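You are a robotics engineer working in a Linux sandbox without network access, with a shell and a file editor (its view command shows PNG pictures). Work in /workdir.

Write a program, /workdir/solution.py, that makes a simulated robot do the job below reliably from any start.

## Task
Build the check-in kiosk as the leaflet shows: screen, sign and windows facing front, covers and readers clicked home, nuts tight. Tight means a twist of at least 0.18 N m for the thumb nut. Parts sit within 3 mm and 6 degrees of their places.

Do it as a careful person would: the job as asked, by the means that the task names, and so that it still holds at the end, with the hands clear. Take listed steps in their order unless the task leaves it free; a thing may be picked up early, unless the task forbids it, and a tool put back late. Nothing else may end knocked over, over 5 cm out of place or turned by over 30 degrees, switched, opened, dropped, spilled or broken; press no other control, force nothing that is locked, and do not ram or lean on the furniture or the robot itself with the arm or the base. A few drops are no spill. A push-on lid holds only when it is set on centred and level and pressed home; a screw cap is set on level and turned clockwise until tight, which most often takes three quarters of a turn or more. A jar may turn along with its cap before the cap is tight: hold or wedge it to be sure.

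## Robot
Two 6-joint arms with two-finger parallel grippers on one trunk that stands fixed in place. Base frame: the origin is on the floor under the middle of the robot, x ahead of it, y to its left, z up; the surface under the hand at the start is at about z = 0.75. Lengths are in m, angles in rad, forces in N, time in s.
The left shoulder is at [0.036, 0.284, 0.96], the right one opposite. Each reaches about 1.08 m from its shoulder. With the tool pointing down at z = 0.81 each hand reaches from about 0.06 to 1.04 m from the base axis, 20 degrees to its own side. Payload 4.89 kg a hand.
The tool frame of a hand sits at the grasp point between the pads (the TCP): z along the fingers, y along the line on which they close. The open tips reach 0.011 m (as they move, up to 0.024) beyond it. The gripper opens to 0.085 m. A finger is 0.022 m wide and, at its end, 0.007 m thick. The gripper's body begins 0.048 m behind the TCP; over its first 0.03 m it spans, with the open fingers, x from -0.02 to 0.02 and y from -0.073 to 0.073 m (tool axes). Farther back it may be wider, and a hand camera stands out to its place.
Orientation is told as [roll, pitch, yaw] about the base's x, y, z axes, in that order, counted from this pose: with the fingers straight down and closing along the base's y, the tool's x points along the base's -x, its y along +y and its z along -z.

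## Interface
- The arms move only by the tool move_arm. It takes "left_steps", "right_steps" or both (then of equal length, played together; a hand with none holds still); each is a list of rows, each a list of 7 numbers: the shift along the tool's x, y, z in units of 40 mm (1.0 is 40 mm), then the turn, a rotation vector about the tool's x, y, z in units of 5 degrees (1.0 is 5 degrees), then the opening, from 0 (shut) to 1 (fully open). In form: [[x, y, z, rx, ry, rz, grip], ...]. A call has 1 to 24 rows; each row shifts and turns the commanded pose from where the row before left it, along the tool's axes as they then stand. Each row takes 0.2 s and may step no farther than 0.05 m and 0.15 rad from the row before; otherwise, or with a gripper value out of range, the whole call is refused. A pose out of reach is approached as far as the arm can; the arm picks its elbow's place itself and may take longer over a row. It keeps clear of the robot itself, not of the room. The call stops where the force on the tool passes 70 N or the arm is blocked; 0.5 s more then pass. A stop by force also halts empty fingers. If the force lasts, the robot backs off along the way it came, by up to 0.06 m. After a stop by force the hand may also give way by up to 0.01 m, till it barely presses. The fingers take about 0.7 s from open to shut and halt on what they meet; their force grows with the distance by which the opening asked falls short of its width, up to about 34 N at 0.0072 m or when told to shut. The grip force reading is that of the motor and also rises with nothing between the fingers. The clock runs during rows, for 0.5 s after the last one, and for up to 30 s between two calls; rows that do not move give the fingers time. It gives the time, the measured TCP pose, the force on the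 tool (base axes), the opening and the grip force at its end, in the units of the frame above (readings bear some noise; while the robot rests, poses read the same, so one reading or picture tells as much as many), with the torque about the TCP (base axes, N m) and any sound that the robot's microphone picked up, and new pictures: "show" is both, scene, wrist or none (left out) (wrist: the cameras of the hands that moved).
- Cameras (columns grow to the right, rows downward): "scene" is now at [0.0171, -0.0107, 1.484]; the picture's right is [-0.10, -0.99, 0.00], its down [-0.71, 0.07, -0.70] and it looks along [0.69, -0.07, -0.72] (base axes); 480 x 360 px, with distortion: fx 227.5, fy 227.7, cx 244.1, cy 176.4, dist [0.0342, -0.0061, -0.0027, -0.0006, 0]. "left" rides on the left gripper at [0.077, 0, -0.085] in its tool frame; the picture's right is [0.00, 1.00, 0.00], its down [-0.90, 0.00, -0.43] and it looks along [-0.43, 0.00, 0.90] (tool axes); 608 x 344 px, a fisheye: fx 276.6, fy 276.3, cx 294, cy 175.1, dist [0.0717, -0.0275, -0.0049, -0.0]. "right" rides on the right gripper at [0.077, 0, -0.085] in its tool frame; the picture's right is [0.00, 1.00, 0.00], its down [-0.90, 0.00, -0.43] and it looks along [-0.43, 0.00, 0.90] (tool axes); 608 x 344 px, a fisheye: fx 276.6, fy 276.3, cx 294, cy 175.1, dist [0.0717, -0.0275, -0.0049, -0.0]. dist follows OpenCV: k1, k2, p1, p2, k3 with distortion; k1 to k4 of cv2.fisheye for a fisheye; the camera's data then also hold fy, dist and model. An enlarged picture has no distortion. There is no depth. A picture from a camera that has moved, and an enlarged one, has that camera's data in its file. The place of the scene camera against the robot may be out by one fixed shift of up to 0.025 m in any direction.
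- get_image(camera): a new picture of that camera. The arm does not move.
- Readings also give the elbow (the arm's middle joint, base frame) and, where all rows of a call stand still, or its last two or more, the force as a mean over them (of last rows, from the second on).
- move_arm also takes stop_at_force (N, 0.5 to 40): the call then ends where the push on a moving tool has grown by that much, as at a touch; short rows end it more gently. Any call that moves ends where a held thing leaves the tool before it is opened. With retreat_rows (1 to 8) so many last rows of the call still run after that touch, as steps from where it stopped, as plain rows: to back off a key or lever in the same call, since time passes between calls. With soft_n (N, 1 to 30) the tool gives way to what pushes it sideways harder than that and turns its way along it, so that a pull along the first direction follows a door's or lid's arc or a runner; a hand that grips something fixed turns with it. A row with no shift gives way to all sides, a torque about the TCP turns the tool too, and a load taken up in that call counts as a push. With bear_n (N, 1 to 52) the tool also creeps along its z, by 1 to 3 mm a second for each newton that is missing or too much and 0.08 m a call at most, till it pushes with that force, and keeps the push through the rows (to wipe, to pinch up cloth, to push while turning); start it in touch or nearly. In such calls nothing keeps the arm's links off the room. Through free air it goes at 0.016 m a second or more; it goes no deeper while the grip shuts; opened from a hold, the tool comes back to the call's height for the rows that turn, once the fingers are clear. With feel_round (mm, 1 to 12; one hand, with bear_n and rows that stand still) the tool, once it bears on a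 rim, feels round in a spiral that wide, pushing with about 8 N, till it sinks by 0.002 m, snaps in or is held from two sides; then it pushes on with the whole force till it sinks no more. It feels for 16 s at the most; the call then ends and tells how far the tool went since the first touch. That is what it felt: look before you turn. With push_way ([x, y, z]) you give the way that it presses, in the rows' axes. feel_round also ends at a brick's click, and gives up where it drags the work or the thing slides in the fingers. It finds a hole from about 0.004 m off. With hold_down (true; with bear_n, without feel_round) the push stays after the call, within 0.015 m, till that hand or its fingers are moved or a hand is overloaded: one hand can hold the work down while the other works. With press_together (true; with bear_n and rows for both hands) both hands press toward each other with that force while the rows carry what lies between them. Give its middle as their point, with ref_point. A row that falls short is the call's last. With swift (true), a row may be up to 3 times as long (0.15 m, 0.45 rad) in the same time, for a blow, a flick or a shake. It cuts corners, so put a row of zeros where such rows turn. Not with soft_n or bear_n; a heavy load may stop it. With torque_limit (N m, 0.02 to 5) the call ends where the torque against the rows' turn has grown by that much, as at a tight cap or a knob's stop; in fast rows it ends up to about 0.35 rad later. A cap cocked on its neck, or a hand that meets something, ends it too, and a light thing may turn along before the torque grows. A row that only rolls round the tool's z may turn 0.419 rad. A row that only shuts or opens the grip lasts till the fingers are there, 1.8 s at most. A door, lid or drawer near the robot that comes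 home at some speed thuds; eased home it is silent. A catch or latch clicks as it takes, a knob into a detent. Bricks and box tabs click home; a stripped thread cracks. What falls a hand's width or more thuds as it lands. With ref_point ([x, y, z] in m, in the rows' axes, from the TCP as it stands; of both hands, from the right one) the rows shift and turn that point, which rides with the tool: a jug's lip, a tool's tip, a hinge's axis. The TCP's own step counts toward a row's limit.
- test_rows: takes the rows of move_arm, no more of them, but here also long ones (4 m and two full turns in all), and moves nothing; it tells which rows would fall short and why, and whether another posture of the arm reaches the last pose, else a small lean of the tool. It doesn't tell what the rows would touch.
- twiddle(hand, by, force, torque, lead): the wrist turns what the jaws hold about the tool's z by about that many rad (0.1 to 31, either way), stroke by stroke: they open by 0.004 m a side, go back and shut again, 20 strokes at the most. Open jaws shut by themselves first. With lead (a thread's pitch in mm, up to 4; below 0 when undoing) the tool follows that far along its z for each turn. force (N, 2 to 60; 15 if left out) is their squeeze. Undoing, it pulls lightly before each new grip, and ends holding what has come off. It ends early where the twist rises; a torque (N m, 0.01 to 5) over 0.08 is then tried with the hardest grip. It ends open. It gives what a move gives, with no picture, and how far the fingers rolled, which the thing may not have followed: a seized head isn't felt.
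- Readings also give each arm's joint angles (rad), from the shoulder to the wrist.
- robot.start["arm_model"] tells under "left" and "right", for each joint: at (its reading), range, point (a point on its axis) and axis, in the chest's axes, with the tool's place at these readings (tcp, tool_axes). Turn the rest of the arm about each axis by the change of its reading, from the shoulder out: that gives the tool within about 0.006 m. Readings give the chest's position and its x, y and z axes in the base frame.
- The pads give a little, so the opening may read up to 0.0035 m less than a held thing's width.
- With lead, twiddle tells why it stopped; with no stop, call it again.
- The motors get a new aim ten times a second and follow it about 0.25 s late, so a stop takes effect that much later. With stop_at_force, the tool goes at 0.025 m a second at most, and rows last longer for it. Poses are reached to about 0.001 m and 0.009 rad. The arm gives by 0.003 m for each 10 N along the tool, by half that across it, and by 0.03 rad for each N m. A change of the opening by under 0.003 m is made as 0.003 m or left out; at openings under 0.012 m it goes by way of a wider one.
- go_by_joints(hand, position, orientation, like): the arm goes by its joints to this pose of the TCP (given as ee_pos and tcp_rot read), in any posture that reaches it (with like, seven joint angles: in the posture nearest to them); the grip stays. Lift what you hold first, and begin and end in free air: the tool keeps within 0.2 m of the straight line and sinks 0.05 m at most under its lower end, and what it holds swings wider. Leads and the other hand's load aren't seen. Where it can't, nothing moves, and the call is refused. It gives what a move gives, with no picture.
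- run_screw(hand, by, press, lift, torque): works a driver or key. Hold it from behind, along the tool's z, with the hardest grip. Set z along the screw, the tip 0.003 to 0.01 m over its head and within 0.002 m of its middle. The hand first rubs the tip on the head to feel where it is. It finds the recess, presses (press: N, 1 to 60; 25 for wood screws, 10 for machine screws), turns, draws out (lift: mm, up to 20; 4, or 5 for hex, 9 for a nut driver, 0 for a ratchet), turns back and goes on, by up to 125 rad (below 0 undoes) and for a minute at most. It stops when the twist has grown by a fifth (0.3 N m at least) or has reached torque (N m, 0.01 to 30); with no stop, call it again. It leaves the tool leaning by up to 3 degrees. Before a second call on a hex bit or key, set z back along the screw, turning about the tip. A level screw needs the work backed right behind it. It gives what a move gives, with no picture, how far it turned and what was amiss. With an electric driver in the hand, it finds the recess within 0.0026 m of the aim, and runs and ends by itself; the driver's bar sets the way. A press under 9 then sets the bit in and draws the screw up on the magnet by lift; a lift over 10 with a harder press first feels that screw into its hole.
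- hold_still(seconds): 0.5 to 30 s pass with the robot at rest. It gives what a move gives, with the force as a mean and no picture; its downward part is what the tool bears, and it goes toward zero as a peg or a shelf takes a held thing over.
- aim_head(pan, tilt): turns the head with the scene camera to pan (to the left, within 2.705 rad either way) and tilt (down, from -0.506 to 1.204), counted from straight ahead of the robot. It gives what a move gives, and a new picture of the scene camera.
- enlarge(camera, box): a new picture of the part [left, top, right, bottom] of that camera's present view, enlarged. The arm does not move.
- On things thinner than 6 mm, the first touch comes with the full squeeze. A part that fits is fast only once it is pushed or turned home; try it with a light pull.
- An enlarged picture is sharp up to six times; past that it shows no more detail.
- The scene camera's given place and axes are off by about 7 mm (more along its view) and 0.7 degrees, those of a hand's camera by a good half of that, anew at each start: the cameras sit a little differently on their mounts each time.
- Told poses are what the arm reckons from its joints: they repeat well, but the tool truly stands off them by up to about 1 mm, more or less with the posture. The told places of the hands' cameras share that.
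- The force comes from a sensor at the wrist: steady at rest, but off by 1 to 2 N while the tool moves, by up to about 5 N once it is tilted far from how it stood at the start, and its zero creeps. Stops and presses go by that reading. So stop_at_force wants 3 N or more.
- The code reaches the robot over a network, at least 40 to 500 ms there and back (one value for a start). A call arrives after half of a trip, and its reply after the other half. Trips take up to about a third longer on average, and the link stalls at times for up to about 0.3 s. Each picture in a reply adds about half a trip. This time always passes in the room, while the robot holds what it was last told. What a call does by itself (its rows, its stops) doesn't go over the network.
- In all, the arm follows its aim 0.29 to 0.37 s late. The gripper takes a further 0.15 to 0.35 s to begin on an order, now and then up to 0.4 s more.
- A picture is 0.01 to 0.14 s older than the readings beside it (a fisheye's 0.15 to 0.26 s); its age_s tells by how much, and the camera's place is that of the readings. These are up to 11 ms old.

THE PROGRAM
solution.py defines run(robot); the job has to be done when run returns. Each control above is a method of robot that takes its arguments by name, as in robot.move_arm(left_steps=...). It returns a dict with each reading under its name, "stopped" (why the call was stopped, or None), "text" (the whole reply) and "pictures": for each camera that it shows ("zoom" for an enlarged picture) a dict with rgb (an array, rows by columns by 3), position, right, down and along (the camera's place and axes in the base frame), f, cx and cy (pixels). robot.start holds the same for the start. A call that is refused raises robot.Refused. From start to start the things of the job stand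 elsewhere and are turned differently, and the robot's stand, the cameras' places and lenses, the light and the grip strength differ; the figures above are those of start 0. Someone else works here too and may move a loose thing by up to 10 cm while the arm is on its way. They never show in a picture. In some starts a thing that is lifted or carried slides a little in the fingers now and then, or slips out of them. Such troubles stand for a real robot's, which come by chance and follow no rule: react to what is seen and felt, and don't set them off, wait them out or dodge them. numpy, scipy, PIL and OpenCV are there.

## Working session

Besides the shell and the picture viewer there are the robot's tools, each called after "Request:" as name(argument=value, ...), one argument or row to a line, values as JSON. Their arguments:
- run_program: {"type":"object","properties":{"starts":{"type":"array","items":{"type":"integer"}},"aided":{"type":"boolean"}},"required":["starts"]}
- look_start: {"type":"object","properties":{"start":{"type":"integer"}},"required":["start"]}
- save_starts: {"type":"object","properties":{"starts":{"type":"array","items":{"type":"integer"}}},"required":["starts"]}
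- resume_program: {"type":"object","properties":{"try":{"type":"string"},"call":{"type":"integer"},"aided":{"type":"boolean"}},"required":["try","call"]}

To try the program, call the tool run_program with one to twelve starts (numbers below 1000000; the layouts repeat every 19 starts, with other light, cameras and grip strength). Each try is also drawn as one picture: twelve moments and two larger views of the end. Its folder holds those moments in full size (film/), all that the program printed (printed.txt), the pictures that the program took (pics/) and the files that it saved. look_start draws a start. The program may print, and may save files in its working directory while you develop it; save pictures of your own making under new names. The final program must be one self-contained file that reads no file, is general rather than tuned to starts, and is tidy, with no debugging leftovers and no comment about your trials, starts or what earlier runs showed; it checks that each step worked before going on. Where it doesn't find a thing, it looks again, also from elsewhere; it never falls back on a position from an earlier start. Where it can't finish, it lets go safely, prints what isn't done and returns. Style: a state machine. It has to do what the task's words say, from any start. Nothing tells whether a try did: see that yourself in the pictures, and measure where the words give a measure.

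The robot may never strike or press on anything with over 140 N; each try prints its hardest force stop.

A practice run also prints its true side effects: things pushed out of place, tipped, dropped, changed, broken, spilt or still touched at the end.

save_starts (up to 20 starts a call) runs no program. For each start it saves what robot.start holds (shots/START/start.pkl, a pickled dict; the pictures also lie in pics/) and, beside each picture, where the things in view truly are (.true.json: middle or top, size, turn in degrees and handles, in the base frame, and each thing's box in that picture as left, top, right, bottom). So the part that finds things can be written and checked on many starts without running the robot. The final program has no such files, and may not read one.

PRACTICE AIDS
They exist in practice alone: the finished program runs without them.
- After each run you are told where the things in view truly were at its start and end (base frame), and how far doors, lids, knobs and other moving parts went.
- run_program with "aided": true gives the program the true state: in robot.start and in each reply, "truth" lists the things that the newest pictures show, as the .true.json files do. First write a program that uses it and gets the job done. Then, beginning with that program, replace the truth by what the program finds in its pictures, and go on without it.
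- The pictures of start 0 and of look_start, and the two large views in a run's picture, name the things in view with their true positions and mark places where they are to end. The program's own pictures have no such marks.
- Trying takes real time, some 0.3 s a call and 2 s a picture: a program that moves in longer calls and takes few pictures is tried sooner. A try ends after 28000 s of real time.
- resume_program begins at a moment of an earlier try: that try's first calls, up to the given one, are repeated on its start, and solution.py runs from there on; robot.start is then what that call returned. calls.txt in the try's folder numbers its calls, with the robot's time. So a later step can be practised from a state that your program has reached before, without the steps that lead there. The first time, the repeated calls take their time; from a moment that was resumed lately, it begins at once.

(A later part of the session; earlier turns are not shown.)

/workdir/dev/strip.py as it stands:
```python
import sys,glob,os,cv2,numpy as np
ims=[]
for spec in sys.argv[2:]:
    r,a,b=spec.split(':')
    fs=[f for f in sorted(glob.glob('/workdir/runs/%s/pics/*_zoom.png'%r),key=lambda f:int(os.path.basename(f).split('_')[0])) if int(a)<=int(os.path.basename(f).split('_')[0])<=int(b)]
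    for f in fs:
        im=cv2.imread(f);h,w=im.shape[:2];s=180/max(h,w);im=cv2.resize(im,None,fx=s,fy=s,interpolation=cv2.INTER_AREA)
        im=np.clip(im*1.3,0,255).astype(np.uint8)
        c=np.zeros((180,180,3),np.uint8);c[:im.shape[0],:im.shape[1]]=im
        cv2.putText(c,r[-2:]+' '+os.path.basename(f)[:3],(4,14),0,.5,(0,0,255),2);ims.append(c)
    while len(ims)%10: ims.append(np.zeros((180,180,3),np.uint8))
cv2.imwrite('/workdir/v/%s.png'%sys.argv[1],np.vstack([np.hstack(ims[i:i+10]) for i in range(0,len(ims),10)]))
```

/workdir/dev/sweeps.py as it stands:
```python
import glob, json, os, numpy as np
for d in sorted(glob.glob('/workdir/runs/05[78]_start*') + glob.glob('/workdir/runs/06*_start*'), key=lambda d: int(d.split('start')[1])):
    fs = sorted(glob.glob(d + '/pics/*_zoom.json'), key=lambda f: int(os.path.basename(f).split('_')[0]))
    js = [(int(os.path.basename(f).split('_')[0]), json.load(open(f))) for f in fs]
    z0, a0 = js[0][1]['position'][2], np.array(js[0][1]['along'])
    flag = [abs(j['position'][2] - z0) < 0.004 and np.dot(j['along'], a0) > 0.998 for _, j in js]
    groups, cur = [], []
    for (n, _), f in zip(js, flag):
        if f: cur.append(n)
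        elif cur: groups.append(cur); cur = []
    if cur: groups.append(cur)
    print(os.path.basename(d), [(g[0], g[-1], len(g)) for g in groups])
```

View /workdir/runs/061_start105/film.png

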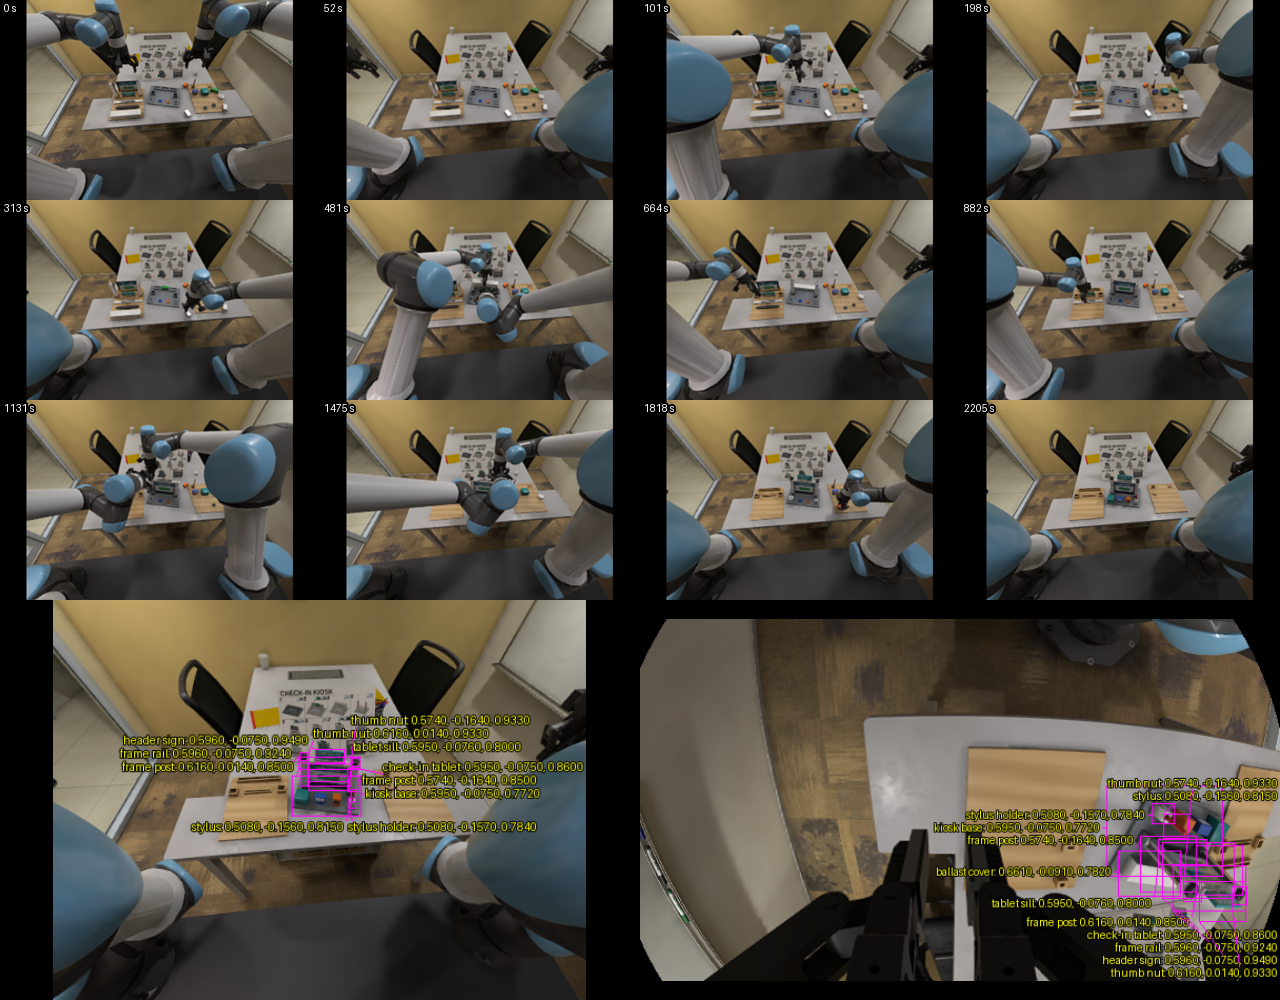

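```bash
cd /workdir && cat runs/061_start105/printed.txt; python dev/sweeps.py | tail -1; ls dev; ls runs/061_start105/film; ls runs/061_start105/pics | tail -12
```

```text
061_start105 [(6, 82, 32)]
dbg.py
e1.py
e2.py
e3.py
e4.py
ends.py
exp_lib.py
final_v1.py
ld.py
lib.py
m1.py
m2.py
m3.py
meas.py
models0.py
mounts1.pkl
replay.py
rp.py
strip.py
sub.py
sweeps.py
t1.py
t10.py
t11.py
t12.py
t13.py
t14.py
t15.py
t16.py
t17.py
t18.py
t19.py
t2.py
t20.py
t21.py
t22.py
t23.py
t24.py
t25.py
t26.py
t27.py
t28.py
t29.py
t3.py
t30.py
t31.py
t32.py
t4.py
t5.py
t6.py
t7.py
t8.py
t9.py
tools.py
tx.sh
x.py
00_0s.png
01_52s.png
02_101s.png
03_198s.png
04_313s.png
05_481s.png
06_664s.png
07_882s.png
08_1131s.png
09_1475s.png
10_1818s.png
11_2205s.png
823_zoom.json
823_zoom.png
824_zoom.json
824_zoom.png
826_zoom.json
826_zoom.png
827_zoom.json
827_zoom.png
835_zoom.json
835_zoom.png
836_zoom.json
836_zoom.png
```

```bash
cd /workdir && cat dev/ends.py | head -30; python dev/strip.py b 061_start105:640:840 058_start94:150:1000; python - <<'EOF'
import numpy as np
b=np.array([0.595,-0.075,0.772]);a=np.radians(-103.6)
R=np.array([[np.cos(a),np.sin(a),0],[-np.sin(a),np.cos(a),0],[0,0,1]])
for n,p in dict(block1=(.645,-.159,.779),block2=(.678,-.023,.779),pack=(.661,-.092,.779),post1=(.574,-.164,.85),post2=(.616,.014,.85),sill=(.595,-.076,.8),tablet=(.595,-.075,.86),rail=(.596,-.075,.924),sign=(.596,-.075,.949),roll=(.553,.032,.783),holder=(.508,-.157,.784),stylus=(.508,-.156,.815),cover=(.661,-.091,.782),nut1=(.616,.014,.933),nut2=(.574,-.164,.933)).items():
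    print(n,np.round(R@(np.array(p)-b)*1000,1))
EOF
grep -n -A24 "^LEAFLET_STEPS" solution.py
```

```text
import sys,glob,os,cv2,numpy as np
rows=[]
for r in sys.argv[2:]:
    fs=sorted(glob.glob('/workdir/runs/%s/pics/*_zoom.png'%r),key=lambda f:int(os.path.basename(f).split('_')[0]))
    pick=[fs[int(k)] for k in sys.argv[1].split(',')]
    ims=[]
    for f in pick:
        im=cv2.imread(f);h,w=im.shape[:2];s=330/max(h,w);im=cv2.resize(im,None,fx=s,fy=s,interpolation=cv2.INTER_AREA)
        c=np.zeros((330,330,3),np.uint8);c[:im.shape[0],:im.shape[1]]=im
        cv2.putText(c,r[-3:]+' '+os.path.basename(f)[:4],(4,14),0,.5,(0,255,255));ims.append(c)
    rows.append(np.hstack(ims))
cv2.imwrite('/workdir/v/a.png',np.vstack(rows))
block1 [69.9 68.3  7. ]
block2 [-70.1  68.4   7. ]
pack [ 1.  68.1  7. ]
post1 [91.4  0.5 78. ]
post2 [-91.4  -0.5  78. ]
sill [ 1.   0.2 28. ]
tablet [ 0.  0. 88.]
rail [ -0.2   1.  152. ]
sign [ -0.2   1.  177. ]
roll [-94.1 -66.   11. ]
holder [100.2 -65.3  12. ]
stylus [ 99.2 -65.5  43. ]
cover [ 0.  67.9 10. ]
nut1 [-91.4  -0.5 161. ]
nut2 [ 91.4   0.5 161. ]
486:LEAFLET_STEPS = (
487-    Place(PACK, (0, 68.2, 14), 12, 8),
488-    Place(BLOCK, (-70, 68.2, 14), 12, 8),
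489-    Place(BLOCK, (70, 68.2, 14), 12, 8),
490-    Place(COVER, (0, 68.2, 14), 30, 34, clicks=True),
491-    Place(POST, (-92, 0, 14), 28, 20),
492-    Place(POST, (92, 0, 14), 28, 20),
493-    Place(SILL, (0, 0, 42), 122, 8, ends=(86, 1.4)),
494-    Place(TABLET, (0, 0, 58), 106, 8, ends=(86, 1.4)),
495-    Place(RAIL, (0, 0, 164), 22, 10, ends=(92, 0)),
496-    Place(NUT, (-92, 0, 176), 10, 4),
497-    Place(NUT, (92, 0, 176), 10, 4),
498-    Place(SIGN, (0, 0, 176), 9, 10),
499-    Place(HOLDER, (100, -66, 14), 10, 10),
500-    Place(ROLL, (-94, -66, 18.7), 26, 5),
501-    Place(ORANGE_READER, (42, -66, 14.5), 10.5, 34, clicks=True),
502-    Place(BLUE_READER, (-22, -66, 14.5), 10.5, 34, clicks=True),
503-    Place(PRINTER_COVER, (-94, -66, 14), 33, 34, clicks=True),
504-    Place(STYLUS, (100, -66, 17), 37, 4),
505-)
506-
507-
508-# ---------------------------------------------------------------- edge fitting
509-
510-CAMERA = pose([0.077, 0, -0.085], np.array([[0, -0.9018, -0.4322], [1, 0, 0], [0, -0.4322, 0.9018]]))
```

View /workdir/v/b.png

```text
read_image /workdir/v/b.png failed: ret.returncode=1, ret.stderr=b'convert: the picture is 1800x4680 pixels; each side may be at most 4096\n'
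```

```bash
cd /workdir && python dev/ends.py -1,-2,-3,-4,-5,-6 061_start105
```

```text
(no output)
```

View /workdir/v/a.png

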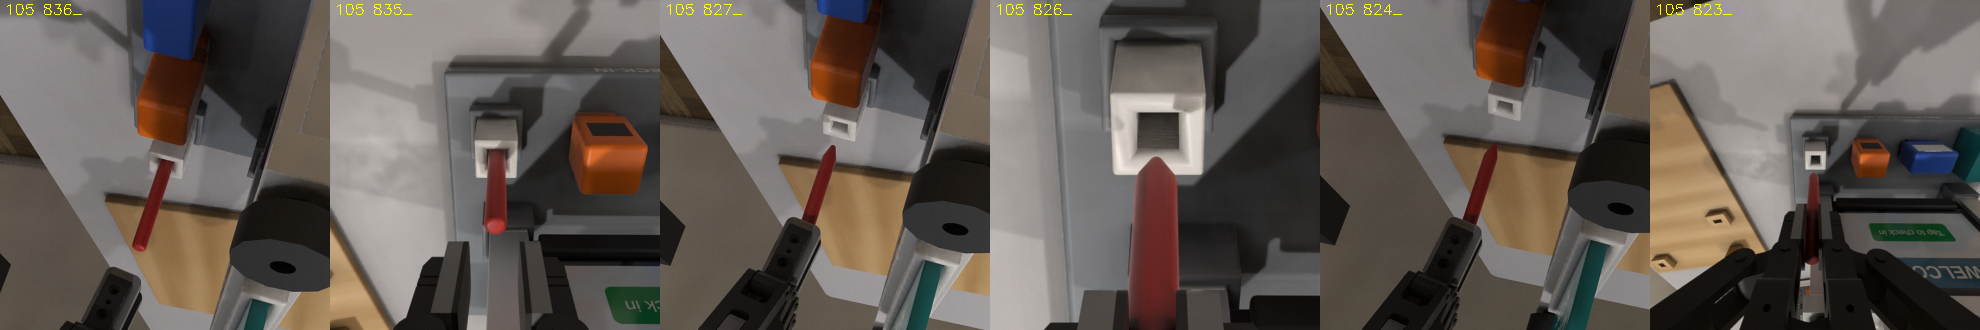

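```bash
cd /workdir && python dev/strip.py b 061_start105:600:840 && python - <<'EOF'
import cv2
im=cv2.imread('runs/061_start105/film/11_2205s.png');h,w=im.shape[:2];print(w,h)
c=im[int(.28*h):int(.6*h),int(.38*w):int(.68*w)]
cv2.imwrite('v/c.png',cv2.resize(c,None,fx=6,fy=6,interpolation=cv2.INTER_CUBIC))
EOF
md5sum solution.py dev/final_v1.py
```

```text
640 400
f77ef06f8a6f0f1c1cad4827cdaf202b  solution.py
f77ef06f8a6f0f1c1cad4827cdaf202b  dev/final_v1.py
```

View /workdir/v/b.png

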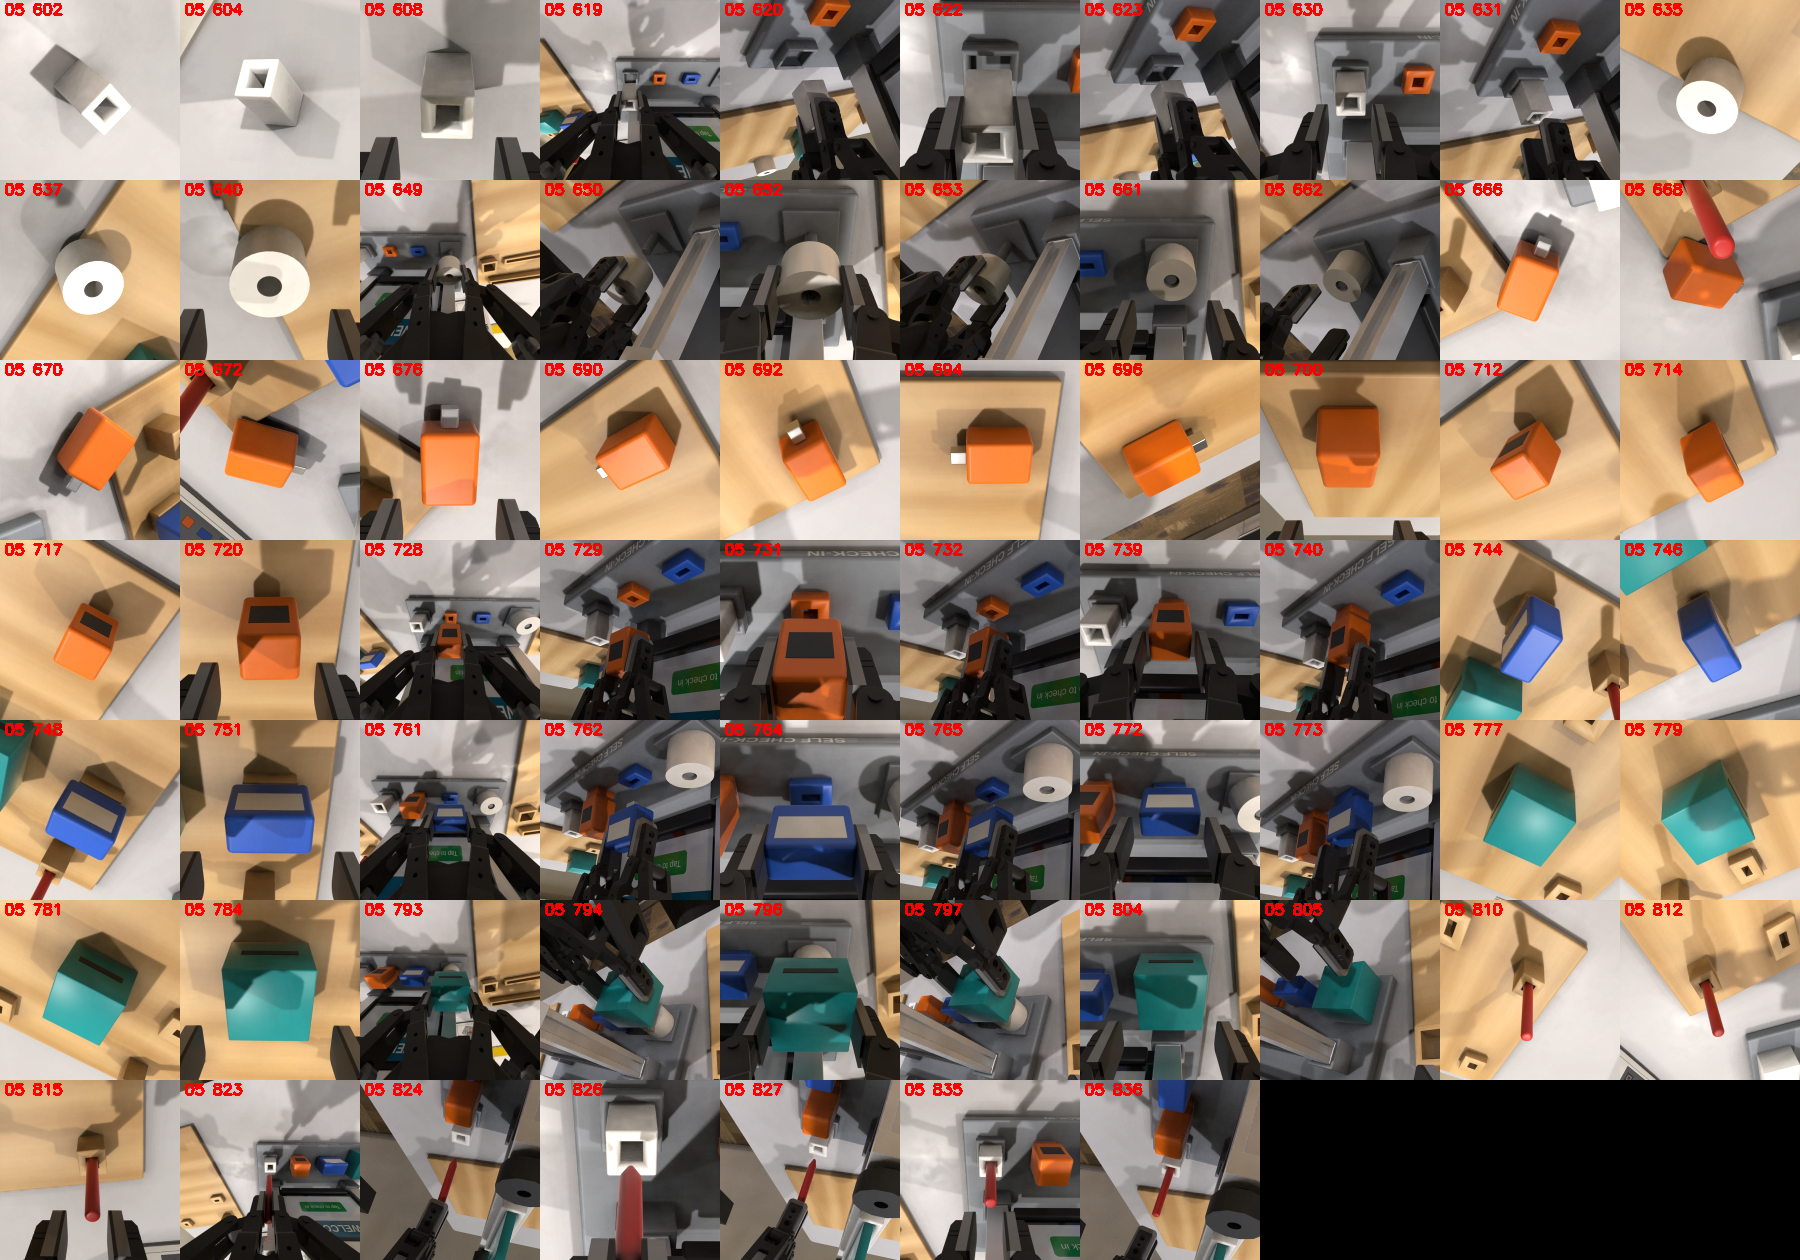

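View /workdir/v/c.png

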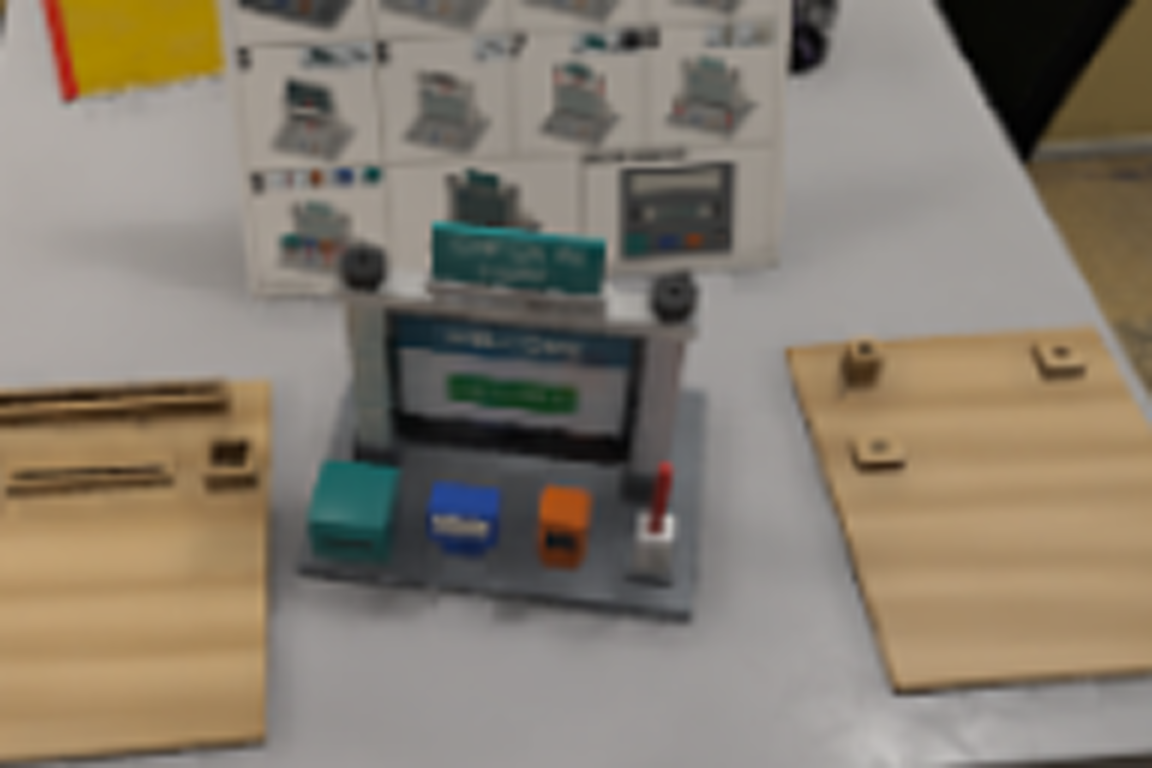

